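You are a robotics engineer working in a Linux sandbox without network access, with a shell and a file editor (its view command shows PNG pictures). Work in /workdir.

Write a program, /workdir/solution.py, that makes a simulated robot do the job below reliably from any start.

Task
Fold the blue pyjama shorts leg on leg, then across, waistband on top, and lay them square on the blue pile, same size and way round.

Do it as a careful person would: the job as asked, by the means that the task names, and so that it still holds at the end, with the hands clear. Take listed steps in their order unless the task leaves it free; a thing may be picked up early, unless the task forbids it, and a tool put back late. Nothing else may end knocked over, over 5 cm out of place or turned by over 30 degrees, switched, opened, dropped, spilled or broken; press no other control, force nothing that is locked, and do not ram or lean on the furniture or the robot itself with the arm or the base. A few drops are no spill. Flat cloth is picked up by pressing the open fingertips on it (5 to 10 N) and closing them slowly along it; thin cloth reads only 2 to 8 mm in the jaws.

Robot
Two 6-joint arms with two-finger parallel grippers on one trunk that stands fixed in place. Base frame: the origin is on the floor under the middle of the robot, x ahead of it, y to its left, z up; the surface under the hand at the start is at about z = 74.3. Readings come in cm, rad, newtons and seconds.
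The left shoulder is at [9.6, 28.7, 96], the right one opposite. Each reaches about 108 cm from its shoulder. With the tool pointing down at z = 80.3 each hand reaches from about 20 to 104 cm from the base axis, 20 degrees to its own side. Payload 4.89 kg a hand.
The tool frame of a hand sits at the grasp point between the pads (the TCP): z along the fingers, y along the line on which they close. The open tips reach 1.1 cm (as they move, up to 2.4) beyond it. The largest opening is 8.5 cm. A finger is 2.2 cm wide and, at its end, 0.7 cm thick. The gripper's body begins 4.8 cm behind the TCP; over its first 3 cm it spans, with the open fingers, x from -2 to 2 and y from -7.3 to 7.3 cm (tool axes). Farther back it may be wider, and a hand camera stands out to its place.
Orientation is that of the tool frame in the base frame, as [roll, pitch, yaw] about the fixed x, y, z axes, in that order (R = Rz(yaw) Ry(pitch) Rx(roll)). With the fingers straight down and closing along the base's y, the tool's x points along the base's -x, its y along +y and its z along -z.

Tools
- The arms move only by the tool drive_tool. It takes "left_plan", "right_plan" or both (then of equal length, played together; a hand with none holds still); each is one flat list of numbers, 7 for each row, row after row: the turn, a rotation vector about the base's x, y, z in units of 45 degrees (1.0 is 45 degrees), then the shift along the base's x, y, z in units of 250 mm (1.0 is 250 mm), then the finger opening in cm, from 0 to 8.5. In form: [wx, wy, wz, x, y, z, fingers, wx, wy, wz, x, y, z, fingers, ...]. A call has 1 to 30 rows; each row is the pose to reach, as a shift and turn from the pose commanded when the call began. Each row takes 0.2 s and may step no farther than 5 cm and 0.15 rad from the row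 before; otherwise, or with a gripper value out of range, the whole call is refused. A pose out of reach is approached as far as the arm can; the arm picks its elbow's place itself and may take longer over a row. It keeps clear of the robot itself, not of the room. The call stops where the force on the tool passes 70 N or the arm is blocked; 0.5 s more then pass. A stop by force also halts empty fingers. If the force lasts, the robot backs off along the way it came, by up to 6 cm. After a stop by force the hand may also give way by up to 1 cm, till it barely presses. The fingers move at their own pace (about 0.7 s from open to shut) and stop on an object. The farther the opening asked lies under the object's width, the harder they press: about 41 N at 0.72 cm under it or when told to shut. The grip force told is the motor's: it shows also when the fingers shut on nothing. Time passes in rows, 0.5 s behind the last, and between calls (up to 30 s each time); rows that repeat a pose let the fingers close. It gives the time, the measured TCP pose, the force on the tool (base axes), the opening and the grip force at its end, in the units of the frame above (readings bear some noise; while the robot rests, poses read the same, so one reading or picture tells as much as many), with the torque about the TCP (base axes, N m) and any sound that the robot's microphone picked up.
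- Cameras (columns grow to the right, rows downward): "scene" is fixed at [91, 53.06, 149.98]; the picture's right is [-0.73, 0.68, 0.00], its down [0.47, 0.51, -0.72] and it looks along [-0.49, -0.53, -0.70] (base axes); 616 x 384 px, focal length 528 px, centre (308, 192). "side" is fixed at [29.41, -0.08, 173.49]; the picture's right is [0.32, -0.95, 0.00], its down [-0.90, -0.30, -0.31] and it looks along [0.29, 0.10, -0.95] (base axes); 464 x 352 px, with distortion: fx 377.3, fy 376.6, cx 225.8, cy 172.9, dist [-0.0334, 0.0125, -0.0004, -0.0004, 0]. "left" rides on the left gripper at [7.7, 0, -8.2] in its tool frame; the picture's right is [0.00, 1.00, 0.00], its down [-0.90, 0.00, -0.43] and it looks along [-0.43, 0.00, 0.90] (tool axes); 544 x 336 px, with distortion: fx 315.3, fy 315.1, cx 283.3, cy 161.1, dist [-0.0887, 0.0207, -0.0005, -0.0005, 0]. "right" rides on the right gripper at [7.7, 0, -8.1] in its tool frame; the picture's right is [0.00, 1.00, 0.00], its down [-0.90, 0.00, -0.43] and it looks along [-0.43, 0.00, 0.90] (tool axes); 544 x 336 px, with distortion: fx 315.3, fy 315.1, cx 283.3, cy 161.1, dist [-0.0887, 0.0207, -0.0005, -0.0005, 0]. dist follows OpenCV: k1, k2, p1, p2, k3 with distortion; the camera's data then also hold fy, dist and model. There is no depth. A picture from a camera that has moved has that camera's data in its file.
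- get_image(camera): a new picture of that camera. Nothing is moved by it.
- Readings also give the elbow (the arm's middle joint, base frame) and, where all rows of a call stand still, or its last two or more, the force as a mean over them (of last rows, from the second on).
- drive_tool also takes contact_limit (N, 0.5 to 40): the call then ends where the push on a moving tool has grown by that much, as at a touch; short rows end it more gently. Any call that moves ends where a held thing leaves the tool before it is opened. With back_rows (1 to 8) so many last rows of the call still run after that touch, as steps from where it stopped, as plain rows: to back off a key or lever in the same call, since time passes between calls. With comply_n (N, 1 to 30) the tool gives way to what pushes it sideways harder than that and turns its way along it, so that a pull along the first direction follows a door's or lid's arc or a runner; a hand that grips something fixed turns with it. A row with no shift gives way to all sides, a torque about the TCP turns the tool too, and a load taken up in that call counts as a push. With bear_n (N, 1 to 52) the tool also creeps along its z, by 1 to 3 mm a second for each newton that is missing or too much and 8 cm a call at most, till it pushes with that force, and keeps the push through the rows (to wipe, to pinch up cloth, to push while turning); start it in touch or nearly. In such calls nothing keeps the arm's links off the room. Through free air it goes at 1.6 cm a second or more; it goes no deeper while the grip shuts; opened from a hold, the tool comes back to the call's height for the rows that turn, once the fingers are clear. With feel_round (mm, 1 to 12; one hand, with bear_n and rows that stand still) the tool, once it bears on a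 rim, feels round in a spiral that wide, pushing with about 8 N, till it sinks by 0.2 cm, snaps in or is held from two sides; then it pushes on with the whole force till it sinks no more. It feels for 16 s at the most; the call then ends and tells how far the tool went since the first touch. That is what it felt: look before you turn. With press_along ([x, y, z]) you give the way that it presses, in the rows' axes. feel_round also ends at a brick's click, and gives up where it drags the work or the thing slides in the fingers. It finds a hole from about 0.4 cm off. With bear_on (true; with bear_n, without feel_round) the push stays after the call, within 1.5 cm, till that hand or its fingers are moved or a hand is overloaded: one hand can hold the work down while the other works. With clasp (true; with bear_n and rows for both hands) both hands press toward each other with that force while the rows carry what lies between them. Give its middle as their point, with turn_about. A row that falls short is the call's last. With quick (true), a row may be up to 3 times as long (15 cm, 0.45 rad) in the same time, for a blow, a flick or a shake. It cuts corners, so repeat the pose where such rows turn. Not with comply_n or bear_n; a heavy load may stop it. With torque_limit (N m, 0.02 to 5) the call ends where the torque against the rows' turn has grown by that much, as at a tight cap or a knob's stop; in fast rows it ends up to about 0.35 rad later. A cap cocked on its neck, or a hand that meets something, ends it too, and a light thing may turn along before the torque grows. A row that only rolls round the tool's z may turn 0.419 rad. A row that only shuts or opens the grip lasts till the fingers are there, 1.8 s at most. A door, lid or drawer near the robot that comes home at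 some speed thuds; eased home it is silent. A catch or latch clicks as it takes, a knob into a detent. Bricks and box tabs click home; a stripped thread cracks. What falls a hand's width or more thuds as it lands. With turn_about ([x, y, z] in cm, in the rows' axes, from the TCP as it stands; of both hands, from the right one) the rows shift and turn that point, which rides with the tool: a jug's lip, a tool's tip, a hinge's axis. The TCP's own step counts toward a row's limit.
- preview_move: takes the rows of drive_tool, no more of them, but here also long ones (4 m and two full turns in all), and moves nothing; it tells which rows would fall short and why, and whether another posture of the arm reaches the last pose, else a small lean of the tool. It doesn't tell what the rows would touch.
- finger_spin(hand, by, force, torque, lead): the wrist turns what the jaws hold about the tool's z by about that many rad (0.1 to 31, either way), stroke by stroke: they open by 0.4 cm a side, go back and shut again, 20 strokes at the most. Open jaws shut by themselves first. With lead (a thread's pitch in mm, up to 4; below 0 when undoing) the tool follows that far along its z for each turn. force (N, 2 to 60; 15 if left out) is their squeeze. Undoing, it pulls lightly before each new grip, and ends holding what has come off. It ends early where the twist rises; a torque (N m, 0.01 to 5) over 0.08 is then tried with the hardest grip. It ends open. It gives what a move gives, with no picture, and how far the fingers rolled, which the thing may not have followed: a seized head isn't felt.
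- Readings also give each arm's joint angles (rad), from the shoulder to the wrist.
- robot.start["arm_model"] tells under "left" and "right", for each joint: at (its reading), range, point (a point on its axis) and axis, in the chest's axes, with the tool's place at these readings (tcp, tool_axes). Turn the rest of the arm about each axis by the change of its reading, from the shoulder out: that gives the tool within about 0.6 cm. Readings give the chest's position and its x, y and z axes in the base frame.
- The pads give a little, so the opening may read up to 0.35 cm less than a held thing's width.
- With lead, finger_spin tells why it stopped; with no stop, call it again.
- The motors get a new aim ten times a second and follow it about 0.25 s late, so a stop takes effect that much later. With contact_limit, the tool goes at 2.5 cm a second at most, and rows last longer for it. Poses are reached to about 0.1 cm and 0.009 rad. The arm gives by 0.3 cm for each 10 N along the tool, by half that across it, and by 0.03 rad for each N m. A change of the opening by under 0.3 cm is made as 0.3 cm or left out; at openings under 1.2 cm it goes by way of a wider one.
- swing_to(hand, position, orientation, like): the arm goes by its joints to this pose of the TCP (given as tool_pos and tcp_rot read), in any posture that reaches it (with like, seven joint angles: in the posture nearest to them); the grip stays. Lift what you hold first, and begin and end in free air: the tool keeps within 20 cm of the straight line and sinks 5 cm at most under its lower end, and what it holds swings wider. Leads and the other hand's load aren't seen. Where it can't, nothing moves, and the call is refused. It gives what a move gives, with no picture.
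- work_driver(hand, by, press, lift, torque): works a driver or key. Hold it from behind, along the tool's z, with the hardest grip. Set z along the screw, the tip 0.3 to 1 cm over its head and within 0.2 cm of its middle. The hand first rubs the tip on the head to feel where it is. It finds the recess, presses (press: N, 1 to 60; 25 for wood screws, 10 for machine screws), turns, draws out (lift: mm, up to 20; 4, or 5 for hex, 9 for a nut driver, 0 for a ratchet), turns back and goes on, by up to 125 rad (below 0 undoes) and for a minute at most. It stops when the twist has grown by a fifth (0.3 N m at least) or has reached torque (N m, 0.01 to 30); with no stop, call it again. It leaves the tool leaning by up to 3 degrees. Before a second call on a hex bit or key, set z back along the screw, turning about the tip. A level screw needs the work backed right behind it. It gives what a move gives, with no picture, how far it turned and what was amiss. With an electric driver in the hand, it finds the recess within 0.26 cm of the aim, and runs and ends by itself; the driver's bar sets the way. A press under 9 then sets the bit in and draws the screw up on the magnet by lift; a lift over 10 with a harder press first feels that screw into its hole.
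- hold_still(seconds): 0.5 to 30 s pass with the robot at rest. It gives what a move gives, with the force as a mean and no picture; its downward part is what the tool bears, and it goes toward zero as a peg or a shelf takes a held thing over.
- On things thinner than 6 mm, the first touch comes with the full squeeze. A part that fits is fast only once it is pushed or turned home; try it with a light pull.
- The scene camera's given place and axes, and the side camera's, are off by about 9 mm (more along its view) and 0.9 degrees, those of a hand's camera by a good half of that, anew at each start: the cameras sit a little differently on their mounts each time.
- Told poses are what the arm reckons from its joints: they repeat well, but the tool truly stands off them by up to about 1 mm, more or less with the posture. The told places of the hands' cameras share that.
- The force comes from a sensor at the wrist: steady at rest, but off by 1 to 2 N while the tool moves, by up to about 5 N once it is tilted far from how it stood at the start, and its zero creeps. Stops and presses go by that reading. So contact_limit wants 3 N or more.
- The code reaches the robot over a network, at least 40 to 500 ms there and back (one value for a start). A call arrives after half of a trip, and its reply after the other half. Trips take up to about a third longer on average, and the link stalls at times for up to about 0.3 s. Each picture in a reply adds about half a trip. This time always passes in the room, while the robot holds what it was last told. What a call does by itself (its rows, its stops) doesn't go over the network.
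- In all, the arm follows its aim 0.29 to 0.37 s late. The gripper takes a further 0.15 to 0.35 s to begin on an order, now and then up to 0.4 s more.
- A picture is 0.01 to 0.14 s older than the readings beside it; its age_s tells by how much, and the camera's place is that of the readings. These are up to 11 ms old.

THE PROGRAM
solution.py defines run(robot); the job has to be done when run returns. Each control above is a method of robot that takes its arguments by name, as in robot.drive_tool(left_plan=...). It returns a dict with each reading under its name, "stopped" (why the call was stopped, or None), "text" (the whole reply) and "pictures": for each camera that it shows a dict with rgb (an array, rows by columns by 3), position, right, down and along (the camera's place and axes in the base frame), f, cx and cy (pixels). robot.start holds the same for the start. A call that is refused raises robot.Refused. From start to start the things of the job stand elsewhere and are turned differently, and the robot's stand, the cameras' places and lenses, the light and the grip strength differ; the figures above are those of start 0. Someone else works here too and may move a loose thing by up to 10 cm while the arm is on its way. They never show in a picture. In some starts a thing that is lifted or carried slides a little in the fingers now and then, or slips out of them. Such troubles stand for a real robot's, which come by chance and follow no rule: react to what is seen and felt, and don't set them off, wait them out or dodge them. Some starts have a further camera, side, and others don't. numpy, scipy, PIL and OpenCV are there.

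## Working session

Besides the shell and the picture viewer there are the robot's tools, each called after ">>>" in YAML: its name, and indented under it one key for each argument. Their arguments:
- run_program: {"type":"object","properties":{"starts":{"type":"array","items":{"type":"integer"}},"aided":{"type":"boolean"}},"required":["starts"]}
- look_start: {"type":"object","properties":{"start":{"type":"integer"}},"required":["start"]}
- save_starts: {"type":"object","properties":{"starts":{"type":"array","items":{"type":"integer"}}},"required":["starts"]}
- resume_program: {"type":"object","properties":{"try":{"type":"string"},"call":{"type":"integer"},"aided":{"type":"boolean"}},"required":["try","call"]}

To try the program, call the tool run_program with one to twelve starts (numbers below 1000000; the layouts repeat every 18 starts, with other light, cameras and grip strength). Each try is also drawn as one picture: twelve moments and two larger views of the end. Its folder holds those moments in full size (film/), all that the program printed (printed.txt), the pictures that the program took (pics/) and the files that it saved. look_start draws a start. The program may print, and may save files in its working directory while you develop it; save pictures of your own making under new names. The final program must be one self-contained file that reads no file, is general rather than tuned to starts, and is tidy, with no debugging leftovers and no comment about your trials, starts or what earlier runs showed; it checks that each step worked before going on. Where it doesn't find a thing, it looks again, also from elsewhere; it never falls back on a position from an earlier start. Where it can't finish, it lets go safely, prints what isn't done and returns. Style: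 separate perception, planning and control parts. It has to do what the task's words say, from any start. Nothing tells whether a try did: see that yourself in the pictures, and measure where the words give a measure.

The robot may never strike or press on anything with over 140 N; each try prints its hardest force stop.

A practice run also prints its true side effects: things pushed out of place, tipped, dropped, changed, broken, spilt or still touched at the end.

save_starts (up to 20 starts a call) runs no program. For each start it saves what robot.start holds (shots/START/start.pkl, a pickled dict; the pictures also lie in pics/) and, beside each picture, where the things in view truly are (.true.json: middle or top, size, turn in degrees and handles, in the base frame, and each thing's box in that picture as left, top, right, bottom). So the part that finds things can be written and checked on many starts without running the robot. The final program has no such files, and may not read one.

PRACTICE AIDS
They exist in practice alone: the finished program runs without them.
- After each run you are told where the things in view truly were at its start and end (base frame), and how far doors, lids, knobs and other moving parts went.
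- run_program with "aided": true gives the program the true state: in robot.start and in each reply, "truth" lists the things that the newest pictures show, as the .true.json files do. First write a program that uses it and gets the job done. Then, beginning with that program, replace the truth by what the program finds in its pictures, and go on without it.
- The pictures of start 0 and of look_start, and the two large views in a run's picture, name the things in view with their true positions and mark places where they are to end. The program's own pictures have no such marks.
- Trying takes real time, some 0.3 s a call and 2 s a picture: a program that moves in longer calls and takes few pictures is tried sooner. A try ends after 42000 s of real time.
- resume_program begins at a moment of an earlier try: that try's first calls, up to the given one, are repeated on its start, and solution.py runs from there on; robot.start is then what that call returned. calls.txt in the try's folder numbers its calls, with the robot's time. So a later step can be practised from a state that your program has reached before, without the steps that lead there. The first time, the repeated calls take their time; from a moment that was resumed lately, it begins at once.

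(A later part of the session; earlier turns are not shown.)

```bash
cd /workdir/dev && cat src/1_model.py src/2_perception.py
```

```text
"""Fold the pyjama shorts leg on leg, then across, and lay them on the pile.

Lengths are in cm, angles in degrees, forces in newtons; places are in the base frame.
"""
from dataclasses import dataclass
from itertools import product

import cv2
import numpy as np
from scipy.optimize import least_squares
from scipy.spatial import cKDTree
from scipy.spatial.transform import Rotation

HANDS = ("left", "right")
OTHER = {"left": "right", "right": "left"}
SIDE = {"left": 1, "right": -1}


class Setback(Exception):
    """A step did not have the effect that it should have had."""


# ======================================================================================
# Geometry, and models of the garment and the robot
# ======================================================================================

def unit(v):
    return v / np.linalg.norm(v, axis=-1, keepdims=True)


def distance(p, q):
    return np.linalg.norm(np.subtract(p, q), axis=-1)


def toward(angle):
    return np.array([np.cos(np.radians(angle)), np.sin(np.radians(angle))])


def bearing(v):
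    return np.degrees(np.arctan2(v[1], v[0]))


def wrap(angle, about=0.0):
    return (angle - about + 180) % 360 - 180 + about


@dataclass
class Frame:
    """A place and a heading on the table. Its axes are 'ahead' and 'left'."""
    origin: np.ndarray
    heading: float

    @property
    def axes(self):
        return np.array([toward(self.heading), toward(self.heading + 90)])

    def world(self, points):
        return self.origin + np.asarray(points) @ self.axes

    def local(self, points):
        return (points - self.origin) @ self.axes.T

    def moved(self, ahead, left=0.0):
        return Frame(self.world((ahead, left)), self.heading)

    def blend(self, other, share):
        return Frame(self.origin + share * (other.origin - self.origin),
                     self.heading + share * wrap(other.heading - self.heading))


def trace(polygon, spacing=0.2):
    """Evenly spaced points round a polygon."""
    return np.vstack([np.linspace(p, q, int(distance(p, q) / spacing) + 1, endpoint=False)
                      for p, q in zip(polygon, np.roll(polygon, -1, axis=0))])


# Outlines of the shorts, from the corner where the waistband meets the lengthwise fold.
# 'Ahead' points from the hems to the waistband.
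HALVED = np.array([(0, 0), (0, -19), (-4, -19), (-15, -24), (-26.7, -27.3), (-46.5, -29.5),
                   (-48, -5), (-29, 0)])
FOLDED = np.array([(0, 0), (-0.2, -19.1), (-4, -19.2), (-7.2, -21), (-7.1, -28.7), (-8.4, -30.3),
                   (-23.5, -29), (-27, -27.4), (-27.5, -25), (-26.6, 0.2)])

# A pose is an array: the point between the fingertips, the yaw (at 0 the camera is on the
# robot's side of the hand), the lean (where the fingers point, as a level vector in degrees)
# and the opening.
XY, Z, TIP, YAW, LEAN, GAP = slice(0, 2), 2, slice(0, 3), 3, slice(4, 6), 6
OPEN = 8.5
DOWN = np.diag([-1.0, 1.0, -1.0])
CAMERA = np.array([7.7, 0.0, -8.2])
ARM_BASE = {hand: np.array([6.0, 42.0 * SIDE[hand], 96.0]) for hand in HANDS}
UPPER_ARM, FOREARM, WRIST_OFFSET, WRIST_LINK, TOOL_LENGTH = 42.5, 39.2, 13.4, 10.0, 24.2


def pose(xy, z, yaw, lean=(0, 0), gap=0.0):
    return np.array([*xy, z, yaw, *lean, gap], float)


def shifted(old, by=(0, 0), up=0.0, gap=None):
    return pose(old[XY] + by, old[Z] + up, old[YAW], old[LEAN], old[GAP] if gap is None else gap)


def tip_reach(gap):
    """How far the fingertips stand beyond the TCP; they swing on a parallel linkage."""
    return np.sqrt(5.7 ** 2 - (gap / 2 - 0.6) ** 2) - 3.3


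def lean_matrix(lean):
    return Rotation.from_rotvec(lean @ [[0, -1, 0], [1, 0, 0]], degrees=True).as_matrix()


def tool_frame(poses):
    """TCP and tool axes of one pose or of many."""
    yaw = Rotation.from_rotvec(poses[..., YAW, None] * [0, 0, 1], degrees=True).as_matrix()
    axes = lean_matrix(poses[..., LEAN]) @ yaw @ DOWN
    return poses[..., TIP] - axes[..., 2] * tip_reach(poses[..., GAP, None]), axes


def arm_bearing(hand, xy):
    """Direction of the plane in which an arm bends when its wrist is over xy."""
    way = xy - ARM_BASE[hand][XY]
    return bearing(way) + SIDE[hand] * np.degrees(np.arcsin(min(1, WRIST_OFFSET / np.hypot(*way))))


def pose_of_tool(hand, tcp, axes, gap):
    fingers = axes[:, 2]
    lean = toward(bearing(fingers)) * np.degrees(np.arccos(np.clip(-fingers[Z], -1, 1)))
    yaw = bearing(-(lean_matrix(lean).T @ axes)[:, 0])
    tip = tcp + fingers * tip_reach(gap)
    return pose(tip[XY], tip[Z], wrap(yaw, arm_bearing(hand, tip[XY])), lean, gap)


class Posture:
    """An arm at a series of poses: its stretch, its wrist roll, and its body as balls."""

    def __init__(self, hand, poses):
        tcp, axes = tool_frame(np.atleast_2d(poses))
        base, fingers, up = ARM_BASE[hand], axes[..., 2], np.array([0.0, 0.0, 1.0])
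        wrist = tcp - TOOL_LENGTH * fingers
        out = np.array([[*toward(arm_bearing(hand, w[XY])), 0] for w in wrist])
        outboard = SIDE[hand] * np.cross(up, out)
        link = SIDE[hand] * unit(np.cross(fingers, outboard))
        knuckle = wrist - WRIST_LINK * link
        cuff = knuckle + WRIST_OFFSET * outboard
        self.stretch = distance(cuff, base)
        self.roll = np.degrees(np.arctan2((link * axes[..., 1]).sum(1), -(link * axes[..., 0]).sum(1)))
        bend = (UPPER_ARM ** 2 + self.stretch ** 2 - FOREARM ** 2) / (2 * UPPER_ARM * self.stretch)
        rise = np.arcsin((cuff - base)[:, Z] / self.stretch) + np.arccos(np.clip(bend, -1, 1))
        elbow = base + UPPER_ARM * (np.cos(rise)[:, None] * out + np.sin(rise)[:, None] * up)
        camera = tcp + axes @ CAMERA
        links = [(base - WRIST_OFFSET * outboard, elbow - WRIST_OFFSET * outboard, 6.0, 9),
                 (elbow - (WRIST_OFFSET + 2) * outboard, elbow, 6.0, 4),
                 (elbow, cuff, 5.0, 9),
                 (cuff + 2 * outboard, knuckle, 4.5, 4),
                 (knuckle - 2 * link, wrist, 4.5, 4),
                 (wrist - 2 * fingers, tcp - 9 * fingers, 4.5, 5),
                 (tcp + axes @ [0, -5, -6], tcp + axes @ [0, 5, -6], 2.5, 4),
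                 (camera, camera - 2 * fingers, 3.0, 2)]
        self.balls = np.concatenate([np.linspace(p, q, n, axis=1) for p, q, _, n in links], axis=1)
        self.radii = np.concatenate([np.full(n, radius) for _, _, radius, n in links])


# ======================================================================================
# Perception
# ======================================================================================

def disc(radius):
    return cv2.getStructuringElement(cv2.MORPH_ELLIPSE, (2 * radius + 1, 2 * radius + 1))


def grid(low, high, cell):
    x, y = np.meshgrid(np.arange(low[0], high[0], cell), np.arange(low[1], high[1], cell),
                       indexing="ij")
    return np.dstack([x, y])


class View:
    """A picture from a hand camera: where it shows cloth, and where the robot is in the way."""

    def __init__(self, picture, hand, poses, mount):
        self.lens = np.array([[picture["f"], 0, picture["cx"]],
                              [0, picture.get("fy", picture["f"]), picture["cy"]], [0, 0, 1]], float)
        self.distortion = np.array(picture.get("dist", np.zeros(5)), float)
        self.told_eye = np.array(picture["position"], float)
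        self.told_axes = np.column_stack([picture[k] for k in ("right", "down", "along")])
        self.correct(mount)
        self.hand = hand
        rgb = cv2.GaussianBlur(picture["rgb"].astype(np.float32), (0, 0), 0.8)
        pale = rgb[rgb[..., 0] >= np.percentile(rgb[..., 0], 90)]
        self.rgb = rgb / np.median(pale, axis=0)
        red, blue = self.rgb[..., 0], self.rgb[..., 2]
        self.cloth = cv2.morphologyEx(np.uint8(blue - red > 0.16 * (blue + red + 0.05)),
                                      cv2.MORPH_OPEN, disc(1))
        self.clear = self._clear_of_robot(hand, poses, doubt=0.4 if mount.any() else 0.8)

    def correct(self, mount):
        """Allow for the camera's shift and turn on its mount."""
        self.eye = self.told_eye + self.told_axes @ mount[:3]
        self.axes = self.told_axes @ Rotation.from_rotvec(mount[3:], degrees=True).as_matrix()

    def _clear_of_robot(self, hand, poses, doubt):
        clear = np.zeros_like(self.cloth)
        clear[2:-2, 2:-2] = 1
        tcp, axes = tool_frame(poses[hand])
        gap = poses[hand][GAP]
        for side in (1, -1):
            finger = [(x, side * (gap / 2 + y), z)
                      for z, half, thick in ((tip_reach(gap) + doubt, 1.1, 1.0), (-5, 1.8, 3.2))
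                      for x in (-half - doubt, half + doubt) for y in (-doubt, thick + doubt)]
            pixels = self.project(tcp + finger @ axes.T)
            cv2.fillConvexPoly(clear, cv2.convexHull(pixels.astype(np.int32)), 0)
        arm = Posture(OTHER[hand], poses[OTHER[hand]])
        shell = unit(np.array([d for d in product((-1.0, 0, 1), repeat=3) if any(d)]))
        for ball, radius in zip(arm.balls[0], arm.radii + 1):
            if (ball - self.eye) @ self.axes[:, 2] > radius + 3:
                pixels = self.project(ball + radius * shell)
                cv2.fillConvexPoly(clear, cv2.convexHull(pixels.astype(np.int32)), 0)
        return clear

    def project(self, points):
        seen = (points - self.eye) @ self.axes
        x, y = np.moveaxis(np.clip(seen[..., :2] / np.maximum(seen[..., 2:], 1e-3), -2, 2), -1, 0)
        k1, k2, p1, p2, k3 = self.distortion
        r = x * x + y * y
        gain = 1 + r * (k1 + r * (k2 + r * k3))
        bent = np.stack([x * gain + 2 * p1 * x * y + p2 * (r + 2 * x * x),
                         y * gain + 2 * p2 * x * y + p1 * (r + 2 * y * y)], axis=-1)
        return bent * self.lens.diagonal()[:2] + self.lens[:2, 2]

    def sample(self, image, places, z):
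        """The image's values at a grid of places on the level z."""
        pixels = self.project(np.dstack([places, np.full(places.shape[:2], z)]))
        return cv2.remap(np.float32(image), np.float32(pixels), None, cv2.INTER_LINEAR)

    def edge_rays(self):
        """Rays in the camera's axes to the visible edges of cloth."""
        edge = self.cloth - cv2.erode(self.cloth, disc(1))
        rows, columns = np.nonzero(edge & cv2.erode(self.clear, disc(2)))
        if len(rows) < 50:
            return np.empty((0, 3))
        flat = cv2.undistortPoints(np.float64(np.c_[columns, rows])[:, None], self.lens, self.distortion)
        return np.c_[flat[:, 0], np.ones(len(flat))]

    def locate(self, rays, z):
        rays = rays @ self.axes.T
        return self.eye[XY] + rays[:, XY] * (z - self.eye[Z]) / rays[:, Z, None]


def estimate_mount(groups, z):
    """A camera's error on its mount. The views of a group share their eye, so they must agree."""
    groups = [[(view, view.edge_rays()) for view in group] for group in groups]
    pairs = [(a, b) for group in groups for a, b in product(group, group)
             if a is not b and len(a[1]) and len(b[1])]
    mount = np.zeros(6)

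    def misfit(trial, matches):
        errors = [trial / 0.5]
        for view, rays, other, other_rays, normals in matches:
            view.correct(trial)
            other.correct(trial)
            errors.append(3 * ((view.locate(rays, z) - other.locate(other_rays, z)) * normals).sum(1))
        return np.concatenate(errors)

    for gate in (2.5, 1.5, 0.8, 0.4, 0.25):
        matches = []
        for (view, rays), (other, other_rays) in pairs:
            view.correct(mount)
            other.correct(mount)
            points, edge = view.locate(rays[::4], z), other.locate(other_rays, z)
            gaps, near = cKDTree(edge).query(points, k=12)
            shared = other.sample(other.clear, points[None], z)[0] > 0.9
            good = shared & (gaps[:, 0] < gate)
            if good.sum() < 0.4 * shared.sum() - 5:
                raise Setback("the pictures for the calibration disagree")
            spread = edge[near[good]] - edge[near[good]].mean(1, keepdims=True)
            normals = np.linalg.eigh(spread.transpose(0, 2, 1) @ spread)[1][..., 0]
            matches.append((view, rays[::4][good], other, other_rays[near[good, 0]], normals))
        mount = least_squares(misfit, mount, args=(matches,)).x
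    return mount


@dataclass
class Corner:
    tip: np.ndarray
    inward: float       # bearing of the bisector
    angle: float        # between the two edges

    def inset(self, depth):
        return self.tip + depth * toward(self.inward)


@dataclass
class Patch:
    """A connected piece of cloth as seen from above."""
    points: np.ndarray  # fill it, one to a cell
    edge: np.ndarray    # those on its visible outline
    whole: bool         # no part of the outline is hidden
    CELL = 0.2

    @property
    def area(self):
        return len(self.points) * self.CELL ** 2

    @property
    def middle(self):
        return self.points.mean(0)

    def corner(self, outward, near=None):
        """The corner that stands out farthest along a bearing."""
        points = self.points if near is None else self.points[distance(self.points, near) < 14]
        if len(points) == 0:
            raise Setback("the corner is not where it was")
        for _ in range(2):
            extent = points @ toward(outward)
            tip = points[(extent > extent.max() - 0.3) & (distance(points, points[extent.argmax()]) < 2)].mean(0)
            around = self.points[distance(self.points, tip) < 6]
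            outward = bearing(tip - around.mean(0))
            points = around[distance(around, tip) < 3]
        return Corner(tip, wrap(outward + 180), 360 * len(around) * self.CELL ** 2 / (np.pi * 6 ** 2))

    def straight_side(self, outward):
        """The corners at the ends of the longest straight side that roughly faces a bearing, and its length."""
        sides = []
        for heading in outward + np.arange(-24, 25, 2):
            out, along = Frame(np.zeros(2), heading).local(self.points).T
            band = out > out.max() - 2.5
            sides.append((len(np.unique(along[band].round())), heading, self.points[band][along[band].argsort()]))
        length, heading, band = max(sides, key=lambda side: side[0])
        return self.corner(heading - 45, band[0]), self.corner(heading + 45, band[-1]), length


def find_patches(views, z, middle, radius, without=None):
    """The pieces of cloth round a place, largest first; a polygon may be left out."""
    low = np.asarray(middle) - radius
    places = grid(low, low + 2 * np.asarray(radius), Patch.CELL)
    votes, weights = np.zeros(places.shape[:2]), np.zeros(places.shape[:2])
    for view in views:
        cloth, clear = np.moveaxis(view.sample(np.dstack([view.cloth, view.clear]), places, z), -1, 0)
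        slant = distance(places, view.eye[XY]) / (view.eye[Z] - z)
        weight = (clear > 0.99) / (0.1 + slant ** 2) ** 2
        votes += weight * cloth
        weights += weight
    mask = np.uint8(votes > weights / 2)
    if without is not None:
        cv2.fillPoly(mask, [np.int32((without - low)[:, ::-1] / Patch.CELL)], 0)
    mask = cv2.morphologyEx(mask, cv2.MORPH_OPEN, disc(1))
    hidden = cv2.dilate(np.uint8(weights == 0), disc(2), borderType=cv2.BORDER_CONSTANT, borderValue=1)
    patches = []
    for contour in cv2.findContours(mask, cv2.RETR_EXTERNAL, cv2.CHAIN_APPROX_NONE)[0]:
        if cv2.contourArea(contour) * Patch.CELL ** 2 > 20:
            inside = cv2.drawContours(np.zeros_like(mask), [contour], 0, 1, cv2.FILLED) & mask
            rim = contour[:, 0, 1], contour[:, 0, 0]
            seen = hidden[rim] == 0
            patches.append(Patch(places[inside > 0], places[rim][seen], seen.mean() > 0.98))
    return sorted(patches, key=lambda patch: -patch.area)


def fit_outline(outline, patch, headings=range(0, 360, 30)):
    """The frame that lays a model outline best on a patch, and the mean gap that remains."""
    model, edge = trace(outline, 0.7), cKDTree(patch.edge)
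    fits = []
    for heading in headings:
        frame = Frame(np.zeros(2), heading)
        frame.origin = patch.middle - frame.world(model.mean(0))
        for scale in np.geomspace(6, 0.5, 30):
            gaps, near = edge.query(frame.world(model))
            weight = 1 / (1 + (gaps / scale) ** 2)
            centre, target = (np.average(p, axis=0, weights=weight) for p in (model, patch.edge[near]))
            m = (weight * (model - centre).T) @ (patch.edge[near] - target)
            frame = Frame(np.zeros(2), bearing([m[0, 0] + m[1, 1], m[0, 1] - m[1, 0]]))
            frame.origin = target - frame.world(centre)
        fits.append((frame, np.minimum(gaps, 3).mean()))
    return min(fits, key=lambda fit: fit[1])


def find_table_edges(views, z, inside):
    """The table's front edge as a frame that points across the table, and the table's depth."""
    places = grid((5, inside[1] - 50), (150, inside[1] + 50), 0.5)
    front, back = [], []
    for view in views:
        usable = view.clear & (1 - cv2.dilate(view.cloth, disc(14)))
        shade, seen = np.moveaxis(view.sample(np.dstack([view.rgb[..., 2], usable]), places, z), -1, 0)
        step = np.abs(np.log((shade[4:] + 0.02) / (shade[:-4] + 0.02))) > 0.2
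        step &= (seen[4:] > 0.99) & (seen[:-4] > 0.99)
        for column in range(places.shape[1]):
            hits = places[2:-2, column][step[:, column]]
            front.extend(hits[hits[:, 0] < inside[0]][-1:] - [1, 0])
            back.extend(hits[hits[:, 0] > inside[0]][:1] + [1, 0])
    if min(len(front), len(back)) < 60:
        raise Setback("the table's edges are not in view")

    def best_line(points, heading):
        offsets = np.sort(np.array(points) @ toward(heading))
        counts = np.searchsorted(offsets, offsets + 1.5) - np.arange(len(offsets))
        return counts.max(), heading, offsets[counts.argmax() + counts.max() // 2]

    _, heading, offset = max(best_line(front, heading) for heading in np.arange(-30, 30, 0.5))
    return Frame(offset * toward(heading), heading), best_line(back, heading)[2] - offset


def find_plants(views, z, front, depth):
    """Places on the table above which every view that covers them shows leaves."""
    places = front.world(grid((0, -110), (depth, 130), 1.0))
    free = np.zeros(places.shape[:2], bool)
    leafy = {hand: free.copy() for hand in HANDS}
    for view in views:
        red, green, blue = np.moveaxis(cv2.blur(view.rgb, (5, 5)), -1, 0)
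        leaves = np.uint8((green > 1.25 * blue) & (green > red) & (blue < 0.3))
        leaves = cv2.dilate(cv2.morphologyEx(leaves, cv2.MORPH_OPEN, disc(1)), disc(6))
        hit, seen = np.moveaxis(view.sample(np.dstack([leaves, view.clear]), places, z + 20), -1, 0)
        leafy[view.hand] |= (seen > 0.99) & (hit > 0.5)
        free |= (seen > 0.99) & (hit < 0.5)
    return places[leafy["left"] & leafy["right"] & ~free]
```

```bash
cd /workdir/dev && cat src/3_planning.py src/4_control.py
```

```text
# ======================================================================================
# Planning
# ======================================================================================

MIN_STRETCH, MAX_STRETCH = 17.0, 79.0
MAX_ROLL = 168.0


def interpolate(start, moves, step):
    """Rows of poses for each hand that takes part, through a series of moves."""
    hands = [hand for hand in HANDS if any(hand in move for move in moves)]
    rows = {hand: [start[hand]] for hand in hands}
    for move in moves:
        legs = {hand: (rows[hand][-1], move.get(hand, rows[hand][-1])) for hand in hands}
        count = 1
        for a, b in legs.values():
            turn = np.linalg.norm((b - a)[YAW:GAP])
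            travel = distance(tool_frame(a)[0], tool_frame(b)[0])
            count = max(count, int(np.ceil(max(travel / step, turn / 7.5))))
        for hand, (a, b) in legs.items():
            rows[hand].extend(np.linspace(a, b, count + 1)[1:])
    return {hand: np.array(poses[1:]) for hand, poses in rows.items()}


def within_reach(hand, wanted, limit=MAX_STRETCH):
    """The pose, with the fingers leant away from the shoulder as far as the reach demands."""
    options = np.tile(wanted, (41, 1))
    options[:, LEAN] += np.outer(np.arange(41) * 2, unit(wanted[XY] - ARM_BASE[hand][XY]))
    stretch = Posture(hand, options).stretch
    return options[np.argmax(stretch <= max(limit, stretch.min()))]


def viewpoint(xy, z, yaw, tilt, lean=(0, 0)):
    """The pose that has the camera at a place, looking `tilt` ahead of straight down."""
    aimed = pose(xy, z, yaw, (tilt - 25.6) * toward(yaw) + lean, OPEN)
    tcp, axes = tool_frame(aimed)
    aimed[TIP] += aimed[TIP] - (tcp + axes @ CAMERA)
    return aimed


def drawn_in(hand, poses, limit=MAX_STRETCH):
    """The poses, moved together toward the shoulder until all are in reach."""
    poses = np.array(poses)
    while Posture(hand, poses).stretch.max() > limit:
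        poses[..., XY] += unit(ARM_BASE[hand][XY] - np.atleast_2d(poses)[0, XY])
    return poses


def plan_overview(z):
    """Moves that show the cameras the table from its front edge to its far left corner."""
    return [{hand: viewpoint((46, 27 * SIDE[hand]), z + 63, yaw, tilt) for hand, yaw in zip(HANDS, yaws)}
            for yaws, tilt in (((38, 58), 64), ((0, 0), 38), ((0, 0), 5))]


def plan_calibration(targets, z):
    """Groups of moves; within a group each camera turns about its own eye, above its target."""
    groups = []
    for height, aims in ((38, ((-85, 25), (-85, 0), (85, 0), (85, 25))), (25, ((85, 0), (-85, 0)))):
        poses = {}
        for hand, xy in targets.items():
            out = arm_bearing(hand, xy)
            poses[hand] = drawn_in(hand, [viewpoint(xy, z + height, out + yaw, 10, lean * toward(out))
                                          for yaw, lean in aims])
        groups.append([dict(zip(poses, both)) for both in zip(*poses.values())])
    return groups


@dataclass
class Table:
    """The room that there is to work in."""
    z: float
    front: Frame            # on the front edge, level with the left end of the pile
    depth: float
    plants: np.ndarray

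    def margin(self, start, moves):
        """The least room (cm) left by a series of moves: to the reach, the other arm and the room."""
        rows = interpolate(start, [{**start, **moves[0]}, *moves[1:]], 6)
        left, right = arms = [Posture(hand, rows[hand]) for hand in HANDS]
        apart = distance(left.balls[:, :, None], right.balls[:, None]) - left.radii[:, None] - right.radii
        margins = [apart.min() - 3]
        for arm in arms:
            margins += [MAX_STRETCH + 2 - arm.stretch.max(), arm.stretch.min() - MIN_STRETCH,
                        (MAX_ROLL - np.abs(arm.roll).max()) / 5,
                        (arm.balls[..., Z] - arm.radii).min() - self.z - 0.5,
                        self.depth - 2 - (self.front.local(arm.balls[..., XY])[..., 0] + arm.radii).max()]
            if len(self.plants):
                beside = cKDTree(self.plants).query(arm.balls[..., XY])[0] - 6
                margins.append((np.maximum(beside, arm.balls[..., Z] - self.z - 55) - arm.radii).min())
        return min(margins)

    def choose(self, start, options):
        """The first series of moves that has room."""
        for moves in options:
            if self.margin(start, moves) >= 0:
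                return moves
        raise Setback("the arms have no room for the next move")

    def at(self, hand, a, b, height, yaw, gap=0.0, lean=0.0):
        """A pose `a` beyond the front edge and `b` left of the pile, leant as the reach demands."""
        xy = self.front.world((a, b))
        return within_reach(hand, pose(xy, self.z + height, self.front.heading + yaw,
                                       lean * unit(xy - ARM_BASE[hand][XY]), gap))

    def above(self, hand, xy, height=42, yaw=0):
        """A pose from which a hand's camera looks down on a place."""
        yaw += self.front.heading
        wanted = viewpoint(xy - 0.25 * height * toward(yaw), self.z + height, yaw, 22)
        return within_reach(hand, drawn_in(hand, wanted, MAX_STRETCH + 6))


def plan_grasps(table, start, wanted, flips=(0, 180)):
    """A move to hover over the wanted pinches, and the pinches, as little leant and turned as may be."""
    changes = sorted(product(flips, range(30, -41, -10), range(-75, 76, 15)),
                     key=lambda change: np.abs(change) @ (0.15, 1, 1.5))
    options = []
    for hand, p in wanted.items():
        yaws = [wrap(p[YAW] + flip + twist, arm_bearing(hand, p[XY])) for flip, _, twist in changes]
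        poses = np.array([pose(p[XY], p[Z] + 0.02 * abs(lean), yaw, lean * toward(yaw), p[GAP])
                          for yaw, (_, lean, _) in zip(yaws, changes)])
        arm = Posture(hand, poses)
        usable = np.flatnonzero((arm.stretch < MAX_STRETCH + 1) & (np.abs(arm.roll) < MAX_ROLL - 10))
        options.append([(rank, poses[rank]) for rank in usable[:12]])
    choices = (dict(zip(wanted, (p for _, p in ranked)))
               for ranked in sorted(product(*options), key=lambda ranked: sum(r for r, _ in ranked)))
    return table.choose(start, ([{hand: within_reach(hand, shifted(p, up=12, gap=OPEN))
                                  for hand, p in grasps.items()}, grasps] for grasps in choices))


def plan_line(table, middle, turn, span, height, yaw=35):
    """Both hands level, on a line that is turned by `turn` against the table's front edge."""
    return {hand: table.at(hand, *(middle + SIDE[hand] * span / 2 * toward(turn + 90)),
                           height, turn - SIDE[hand] * yaw) for hand in HANDS}


def plan_spread(table):
    """Where to lay the middle of the waistband and the right hem, so that both hands reach across."""
    def far_from(hand, place):
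        return distance(table.front.world(place), ARM_BASE[hand][XY])

    waist = np.array([np.clip(37 - table.front.origin[0], 3, 12), 34.0])
    while waist[1] > 22 and far_from("right", waist + (2, 18)) > 96:
        waist[1] -= 1
    for length, swing in product(range(41, 30, -2), range(-8, 20, 2)):
        hem = waist + (1.5, -17.5) + length * toward(swing)
        if hem[1] > 7 and max(far_from(hand, hem) for hand in HANDS) < 100.5:
            break
    return waist, hem


# ======================================================================================
# Control
# ======================================================================================

GIVE = 0.03     # cm that the arm yields for each newton along the tool


class Arms:
    """Drives the hands through poses, and reads their senses."""

    def __init__(self, robot):
        self.robot = robot
        self.reading = robot.start
        self.gap = {hand: OPEN for hand in HANDS}
        self.mount = {hand: np.zeros(6) for hand in HANDS}
        self.holding = set()

    def _tool(self, hand):
        return (np.array(self.reading[f"{hand}_tool_pos"], float),
                Rotation.from_euler("xyz", self.reading[f"{hand}_tcp_rot"]).as_matrix())

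    @property
    def poses(self):
        return {hand: pose_of_tool(hand, *self._tool(hand), self.gap[hand]) for hand in HANDS}

    @property
    def span(self):
        return distance(*(p[TIP] for p in self.poses.values()))

    def push(self, hand):
        return self.reading[f"{hand}_contact_force"][Z]

    def thickness(self, hand):
        return self.reading[f"{hand}_opening"]

    def look(self, hand):
        picture = self.robot.get_image(camera=hand)["pictures"][hand]
        return View(picture, hand, self.poses, self.mount[hand])

    def _drive(self, rows, **options):
        plans = {}
        for hand, poses in rows.items():
            (tcp, axes), (tcps, all_axes) = self._tool(hand), tool_frame(poses)
            turns = Rotation.from_matrix(all_axes @ axes.T).as_rotvec(degrees=True)
            plans[f"{hand}_plan"] = np.c_[turns / 45, (tcps - tcp) / 25, poses[:, GAP]].ravel().tolist()
        try:
            self.reading = self.robot.drive_tool(**plans, **options)
        except self.robot.Refused as refusal:
            raise Setback(f"a move was refused: {refusal}") from refusal
        self.gap.update({hand: poses[-1, GAP] for hand, poses in rows.items()})

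    def check_grips(self):
        for hand in sorted(self.holding):
            if self.thickness(hand) < 0.05:
                raise Setback(f"there is no cloth in the {hand} hand")

    def move(self, *moves, step=4.5):
        """Pass through the moves (poses by hand), and make sure that the hands arrive."""
        rows = interpolate(self.poses, moves, step)
        count = len(next(iter(rows.values())))
        wide_turn = any(np.ptp(poses[:, YAW:GAP], axis=0).sum() > 165 for poses in rows.values())
        for part in np.array_split(np.arange(count), np.ceil(count / (20 if wide_turn else 30))):
            self._drive({hand: poses[part] for hand, poses in rows.items()})
            self.check_grips()
            for hand, poses in rows.items():
                miss = self.poses[hand] - poses[part[-1]]
                if np.linalg.norm(miss[TIP]) > 1.5:
                    raise Setback(f"the {hand} hand fell short ({self.reading['stopped']})")

    def feel(self, move, force=3.5):
        """Move slowly until something resists; tell whether it did."""
        self._drive({hand: poses[:30] for hand, poses in interpolate(self.poses, [move], 0.5).items()},
                    contact_limit=force)
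        return bool(self.reading["stopped"])

    def press(self, targets, force, clearance):
        """Set the fingertips down near these poses and press with a force; returns the surfaces' heights."""
        self.move({hand: shifted(p, up=clearance + 3) for hand, p in targets.items()},
                  {hand: shifted(p, up=clearance) for hand, p in targets.items()}, step=3.5)
        rest = {hand: self.push(hand) for hand in targets}
        if clearance < 2.5:
            self.move(targets, step=0.7)
        for attempt in range(10):
            pushes = {hand: self.push(hand) - rest[hand] for hand in targets}
            amiss = {hand: push - force for hand, push in pushes.items() if abs(push - force) > 0.3 * force}
            if not amiss:
                return {hand: self.poses[hand][Z] + GIVE * push for hand, push in pushes.items()}
            if clearance >= 2.5 and attempt % 3 == 0 and max(pushes.values()) < 1.5:
                self.feel({hand: shifted(p, up=-clearance) for hand, p in targets.items()})
            else:
                self.move({hand: shifted(self.poses[hand], up=1.2 * GIVE * excess)
                           for hand, excess in amiss.items()})
        raise Setback("the fingertips found nothing to press on")

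    def pinch(self, grasps, force=6.5, clearance=2.0):
        """Press the open fingertips on the cloth at these poses, and close them along it."""
        self.press(grasps, force, clearance)
        pressed = {hand: self.poses[hand] for hand in grasps}
        rows = {hand: np.array([shifted(p, gap=gap) for gap in np.linspace(p[GAP], 1.6, 6)])
                for hand, p in pressed.items()}
        for poses in rows.values():
            poses[::2, YAW] += 0.8      # rows that only close the fingers would wait for them
        self._drive(rows)
        self.reading = self.robot.drive_tool(**{f"{hand}_plan": [0.0] * 7 for hand in grasps})
        self.gap.update(dict.fromkeys(grasps, 0.0))
        self.holding |= set(grasps)
        self.check_grips()

    def tighten(self, longest, slack):
        """Draw the hands apart until the cloth between them is taut, then ease it."""
        left, right = self.poses.values()
        way = unit(left[XY] - right[XY])

        def apart(by):
            return {hand: shifted(p, SIDE[hand] * way * by / 2) for hand, p in self.poses.items()}

        if longest > self.span + 0.5 and self.feel(apart(longest - self.span), force=3):
            self.move(apart(-slack))
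        self.check_grips()

    def release(self, ways, gap=4.0):
        """Open the fingers a little, slide them off the cloth along these bearings, and lift them."""
        self.holding -= set(ways)
        self.move({hand: shifted(self.poses[hand], gap=gap) for hand in ways})
        here = self.poses
        self.move(*({hand: within_reach(hand, shifted(here[hand], out * toward(way), up))
                     for hand, way in ways.items()} for out, up in ((1.5, 0.3), (3, 1), (3.5, 4), (3, 11))))
```

```bash
cd /workdir/dev && cat src/5_task.py tail.py e8.py mk.py
```

```text
# ======================================================================================
# The job
# ======================================================================================

ROUGH_TABLE_Z = 74.3
PILE_HEIGHT = 3.0


class Job:
    def __init__(self, robot):
        self.arms = Arms(robot)
        self.table = None
        self.pile = None

    # ---- looking

    def go(self, *moves, step=4.5):
        self.arms.move(*self.table.choose(self.arms.poses, [moves]), step=step)

    def survey(self):
        """Find the table, the pile and the shorts, and calibrate the hand cameras."""
        arms, z, views = self.arms, ROUGH_TABLE_Z, []
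        for move in plan_overview(z):
            arms.move(move)
            views += [arms.look(hand) for hand in HANDS]
        patches = find_patches(views[2:], z + 2, (70, 0), (55, 85))[:2]
        if len(patches) < 2:
            raise Setback("the shorts and the pile are not both in view")
        pile, heap = sorted(patches, key=lambda patch: fit_outline(FOLDED, patch)[1])
        front, depth = find_table_edges(views[2:], z, (pile.middle + heap.middle) / 2)
        front.origin = front.world((0, front.local(pile.edge)[:, 1].max()))
        self.table = table = Table(z, front, depth, find_plants(views, z, front, depth))

        bare = 14, front.local(heap.edge)[:, 1].max() + 16
        self.go({"left": table.at("left", *bare, 9, -45, 5)})
        table.z = arms.press({"left": table.at("left", *bare, 0, -45, 5)}, 5, clearance=3)["left"]
        self.go({"left": table.at("left", *bare, 20, -60, OPEN)})

        groups = {hand: [] for hand in HANDS}
        for moves in plan_calibration({"left": heap.middle, "right": pile.middle}, table.z):
            views = []
            for move in moves:
                self.go(move)
                views += [arms.look(hand) for hand in HANDS]
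            for hand in HANDS:
                groups[hand].append([view for view in views if view.hand == hand])
        for hand in HANDS:
            arms.mount[hand] = estimate_mount(groups[hand], table.z + PILE_HEIGHT)
        pile = find_patches(groups["right"][0], table.z + PILE_HEIGHT, pile.middle, (25, 25))[0]
        self.pile = fit_outline(FOLDED, pile)[0]
        return self.shorts_in(groups["left"][0], heap.middle, 25)

    def shorts_in(self, views, middle, radius):
        centre = FOLDED.mean(0)
        pile = self.pile.world(FOLDED + 2.5 * unit(FOLDED - centre))
        patches = find_patches(views, self.table.z + 0.5, middle, (radius, radius), without=pile)
        if not patches:
            raise Setback("the shorts are not in view")
        return patches[0]

    def see(self, places, height=42, yaw=0):
        """The shorts, as seen from above these places (by hand, in the table's frame)."""
        places = {hand: self.table.front.world(place) for hand, place in places.items()}
        self.go({hand: self.table.above(hand, xy, height, yaw) for hand, xy in places.items()})
        return self.shorts_in([self.arms.look(hand) for hand in places],
                              np.mean(list(places.values()), axis=0), 50)

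    # ---- handling

    def take(self, corners, inset=2.2, gap=5.0):
        """Pinch corners that lie on the table, after a second look from close by."""
        def plan():
            return plan_grasps(self.table, self.arms.poses,
                               {hand: pose(corner.inset(inset), self.table.z + 0.15, corner.inward, gap=gap)
                                for hand, corner in corners.items()})

        self.arms.move(plan()[0])
        corners = {hand: self.shorts_in([self.arms.look(hand)], corner.tip, 20)
                   .corner(corner.inward + 180, corner.tip) for hand, corner in corners.items()}
        log("take", corners)
        self.arms.pinch(plan()[1])

    def drop(self, hand):
        """Let go of what a hand holds, close above the table."""
        here = self.arms.poses[hand]
        self.go({hand: within_reach(hand, pose(here[XY], self.table.z + 7, here[YAW]))})
        self.arms.release({hand: here[YAW] + 180})

    def put_down(self, place):
        """Draw the right hand's corner out to a place on the table; returns it as it lies there."""
        table, arms = self.table, self.arms
        self.go({"right": table.at("right", *place - (9, 2), 12, 140)},
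                {"right": table.at("right", *place, 1.5, 160)}, step=3.5)
        arms.release({"right": table.front.heading})
        xy = table.front.world(place)
        return self.shorts_in([arms.look("right")], xy, 20).corner(table.front.heading - 20, xy)

    def take_lowest(self, heap):
        """Hang the shorts from the left hand, and take the end that trails with the right."""
        table, arms = self.table, self.arms
        spot = heap.middle + np.array([4, 6]) @ table.front.axes
        hover, grasp = plan_grasps(table, arms.poses,
                                   {"left": pose(spot, table.z, table.front.heading, gap=4)})
        arms.move(hover)
        arms.look("left")
        arms.move({"left": shifted(hover["left"], up=-2, gap=4)})
        arms.pinch(grasp, clearance=4.5, force=4)
        a, b = plan_spread(table)[0] + (12, -8)
        self.go({"left": table.at("left", a, b - 10, 58, 0), "right": table.at("right", a, -24, 25, 0, OPEN)})
        self.go({"left": table.at("left", a, b - 6, 42, 0)}, {"left": table.at("left", a, b + 36, 17, -30)}, step=3.5)
        shorts = self.see({"right": (a, b)}, height=38)
        self.take({"right": shorts.corner(table.front.heading - 90)})

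    def lay_out(self, start):
        """Lift the shorts, draw them wide and lay them down. Returns how far apart they let the hands go."""
        table, arms = self.table, self.arms
        self.go(plan_line(table, start, 0, min(arms.span - 1, 54), 48))
        arms.tighten(59, 1)
        span = arms.span
        log("span", span)
        self.go(plan_line(table, start, 0, min(span, 55), 48),
                plan_line(table, start + (27, 0), 0, min(span, 55), 20), step=4)
        return span

    def spread(self):
        """Change from corner to corner until the shorts hang by both hems and lay their waistband flat.

        Returns the right hem's corner and the waistband's corners; the left hem stays in its hand.
        """
        table = self.table
        middle, hem = plan_spread(table)
        older = "left"
        for _ in range(5):
            span = self.lay_out(middle)
            if span > 50:
                free, corners = "right", {"right": self.put_down(hem)}
            else:
                free, corners = older, {}
                self.drop(free)
            shorts = self.see({free: middle + (10, 0)}, height=44)
            *ends, width = shorts.straight_side(table.front.heading + 180)
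            ends = dict(zip(HANDS, ends))
            apex = shorts.corner(table.front.heading + 180)
            log("laid", span, width, ends, apex, corners)
            if span > 56 and 31 < width < 43:
                return corners["right"], ends
            changer = older
            if span > 50 and width > 24:
                apex = ends[older]
            elif span > 50:
                changer = "left" if table.front.local(apex.tip)[1] > middle[1] else "right"
            if changer != free:
                self.go({free: table.at(free, *hem, 14, 90, OPEN)})
                self.drop(changer)
            self.take({**corners, changer: apex})
            older = OTHER[changer]
        raise Setback("the shorts would not spread")

    def pair_legs(self, hem, waist):
        """Fold the left leg on to the right one, corner on corner."""
        table, arms, ahead = self.table, self.arms, self.table.front.heading
        self.take({"right": waist["left"]})
        middle = table.front.local((waist["left"].tip + waist["right"].tip) / 2)
        under = {"left": hem, "right": waist["right"]}
        ends = {hand: table.front.local(corner.inset(2.6)) for hand, corner in under.items()}
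        self.go({"left": table.at("left", *middle + (39, 3), 27, 70, lean=15),
                 "right": table.at("right", *middle + (2, 0), 15, V["pair"] / 2 - 22, lean=30)},
                *({hand: table.at(hand, *ends[hand] + (0, short), height, yaw, lean=15)
                   for hand, yaw in (("left", 125), ("right", V["pair"]))} for short, height in ((3, 7), (0, 1.6))),
                step=3.5)
        arms.release({hand: corner.inward + 180 for hand, corner in under.items()})
        return under

    def smooth(self, corners):
        """Lift both legs by their side seams, so that they hang smooth, and draw them on to the table."""
        table, arms = self.table, self.arms
        inset, gap, force = V["double"]
        hover, grasps = plan_grasps(table, arms.poses, {
            hand: pose(corner.inset(inset), table.z + 0.2, corner.inward + 180 * (hand == "left"), gap=gap)
            for hand, corner in corners.items()}, flips=[0])
        arms.move(hover)
        arms.look("left"), arms.look("right")
        arms.pinch(grasps, force=force)
        arms.look("left"), arms.look("right")
        left, right = grasps["left"][XY], grasps["right"][XY]
        source = Frame((left + right) / 2, bearing(left - right) - 90)
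        end = Frame(table.front.world((max(14, 42 - table.front.origin[0]), 26)), table.front.heading + 20)

        def hands(at, span, height):
            return {hand: within_reach(hand, pose(at.world((0, SIDE[hand] * span / 2)), table.z + height,
                                                  p[YAW] + wrap(at.heading - source.heading)))
                    for hand, p in grasps.items()}

        span = arms.span - 2
        self.go(*(hands(source.blend(end.moved(10), u), span, min(33, 70 * u)) for u in np.linspace(0.2, 1, 5)))
        arms.tighten(47, 0.5)
        span = arms.span
        log("seam", span)
        self.go(hands(end.moved(26), span, 30), hands(end.moved(24), span, 24), hands(end.moved(2), span, 3),
                hands(end, span, 1), step=3)
        arms.release({hand: end.heading + SIDE[hand] * 135 for hand in HANDS})

    def see_halved(self):
        shorts = self.see({"left": (22, 42), "right": (28, 12)})
        frame, error = fit_outline(HALVED, shorts, [self.table.front.heading - 90])
        log("halved", shorts.area, shorts.whole, frame, error)
        return shorts, frame, error

    def fold_on_pile(self, shorts, frame, line=26.5, end=24.0):
        """Lift the halved shorts by the line of the cross fold, and draw them on to the pile."""
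        table, arms, pile = self.table, self.arms, self.pile
        local = frame.local(shorts.points)
        across = local[np.abs(local[:, 0] + line) < 1.5, 1]
        held = {"left": across.max() - 2.2, "right": across.min() + V["cross"][0]}
        hover, grasps = plan_grasps(table, arms.poses, {
            hand: pose(frame.world((-line, side)), table.z + 0.4, frame.heading + 90, gap=V["cross"][1])
            for hand, side in held.items()})
        log("cross", held, grasps)
        arms.move(hover)
        arms.pinch(grasps, force=V["cross"][2])
        arms.look("left"), arms.look("right")
        source = Frame(frame.world((-line, 0)), frame.heading)

        def hands(at, height, lean=0, splay=10):
            return {hand: within_reach(hand, pose(
                at.world((0, side)), table.z + PILE_HEIGHT + height,
                grasps[hand][YAW] + wrap(at.heading - frame.heading),
                np.array([lean, -SIDE[hand] * splay]) @ at.axes), 80.5) for hand, side in held.items()}

        def carry(ahead, first):
            return [hands(source.blend(pile.moved(ahead), u), 30) for u in np.linspace(first, 1, 5)]

        arms.move(*table.choose(arms.poses, (carry(*option) for option in product(range(2, -10, -1), (0, 0.2, 0.4)))),
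                  step=3.5)
        arms.robot.get_image(camera="scene")
        arms.move(*table.choose(arms.poses, ([hands(pile.moved(-end), 1.8, lean, 5)] for lean in range(30, -21, -10))),
                  step=2.5)
        arms.look("right")
        arms.release({hand: pile.heading + 180 for hand in HANDS}, gap=2.5)


# ---- dev wrapper
import pickle, time, traceback, inspect, builtins
def log(*a):
    with open("log.txt", "a") as f: builtins.print(*a, file=f)
np.set_printoptions(precision=2, suppress=True, linewidth=200)
class Spy:
    def __init__(s, robot): s.r = robot; s.start = robot.start; s.Refused = robot.Refused; s.n = 0; s.t0 = time.time(); s.truth = None; s.job = None; s.tag = ""; s.note(robot.start)
    def where(s): return "/".join(f.function for f in inspect.stack(0)[::-1] if f.filename == inspect.stack(0)[0].filename and f.function not in ("run", "where", "_drive", "drive_tool", "get_image", "look", "go", "<module>"))
    def note(s, r):
        for t in r.get("truth") or []:
            if "lies_open" in t: s.truth = t
    def drive_tool(s, **kw):
        r = s.r.drive_tool(**kw); s.n += 1
        n = len(kw.get("left_plan", kw.get("right_plan"))) // 7
        log(f"{s.n} t={r['t']:.0f} {s.tag}:{s.where()} n={n}", *(f"| {h[0]} {np.array(r[h+'_tool_pos'])} F{np.array(r[h+'_contact_force'])} w{r[h+'_opening']} g{r[h+'_gripper_force']}" for h in HANDS if h + "_plan" in kw), "STOP " + r["stopped"][:70] if r["stopped"] else "")
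        with open("text.txt", "a") as f: f.write(f"--- {s.n}\n{r['text']}\n")
        return r
    def get_image(s, camera):
        r = s.r.get_image(camera=camera); s.n += 1; s.note(r); j = s.job
        d = dict(r, where=s.where(), poses=j.arms.poses, mount=j.arms.mount.get(camera))
        pickle.dump(d, open(f"r{s.n:03d}_{camera}_{s.tag or s.where().split('/')[-1]}.pkl", "wb")); return r
    def __getattr__(s, k): s.n += 1; return getattr(s.r, k)
def run(robot):
    spy = Spy(robot)
    try: go(spy)
    except Exception as e: log(traceback.format_exc()); builtins.print(repr(e)[:200])
    log("real", time.time() - spy.t0)
V = {}
def go(spy):
    j = spy.job = Job(spy); arms = j.arms
    k = int(np.argmin(abs(np.array(SIG) - spy.start["pictures"]["scene"]["position"][0])))
    V.update(put=(0, 150)[k % 2], pair=(-100, 45)[k // 2 % 2], double=[(3, 6, 6), (3, 8.5, 8), (4, 7, 12)][k % 3],
             cross=[(1, 6, 6), (1.5, 8.5, 6), (1, 8.5, 14), (2.2, 6, 14)][k // 3], spot=[(4, 6), (8, 9), (0, 0)][k // 4])
    log("variant", k, V)
    def tag(t): spy.tag = t
    old = arms.tighten
    def tighten(*a): old(*a); spy.get_image("scene")
    arms.tighten = tighten
    tag("survey"); heap = j.survey(); log(j.table.z, j.table.front, j.table.depth, len(j.table.plants), j.table.plants.mean(0), j.pile)
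    tag("lowest"); j.take_lowest(heap)
    tag("spread"); r = j.spread()
    tag("pair"); c = j.pair_legs(*r)
    tag("paired"); j.go({"right": j.table.at("right", 12, -15, 25, 0, OPEN)}); j.see({"left": (22, 24)})
    tag("smooth"); j.smooth(c)
    tag("half"); s, f, e = j.see_halved()
    tag("cross"); j.fold_on_pile(s, f)
    tag("end"); c = j.pile.world((-13.5, -15))
    for yaw in (90, -60):
        j.go({"left": j.table.at("left", 15, 35, 25, 0, OPEN), "right": within_reach("right", viewpoint(c, j.table.z + 40, yaw, 5))}); arms.look("right")
# mk.py exp.py starts... -> solution.py
import sys,glob,pickle
sig=[float(pickle.load(open(f'/workdir/shots/{s}/start.pkl','rb'))['pictures']['scene']['position'][0]) for s in sys.argv[2:]]
src=''.join(open(f).read() for f in sorted(glob.glob('/workdir/dev/src/[1-5]*.py')))
open('/workdir/solution.py','w').write(src+open('/workdir/dev/tail.py').read()+f'SIG={sig}\n'+open('/workdir/dev/'+sys.argv[1]).read())
```

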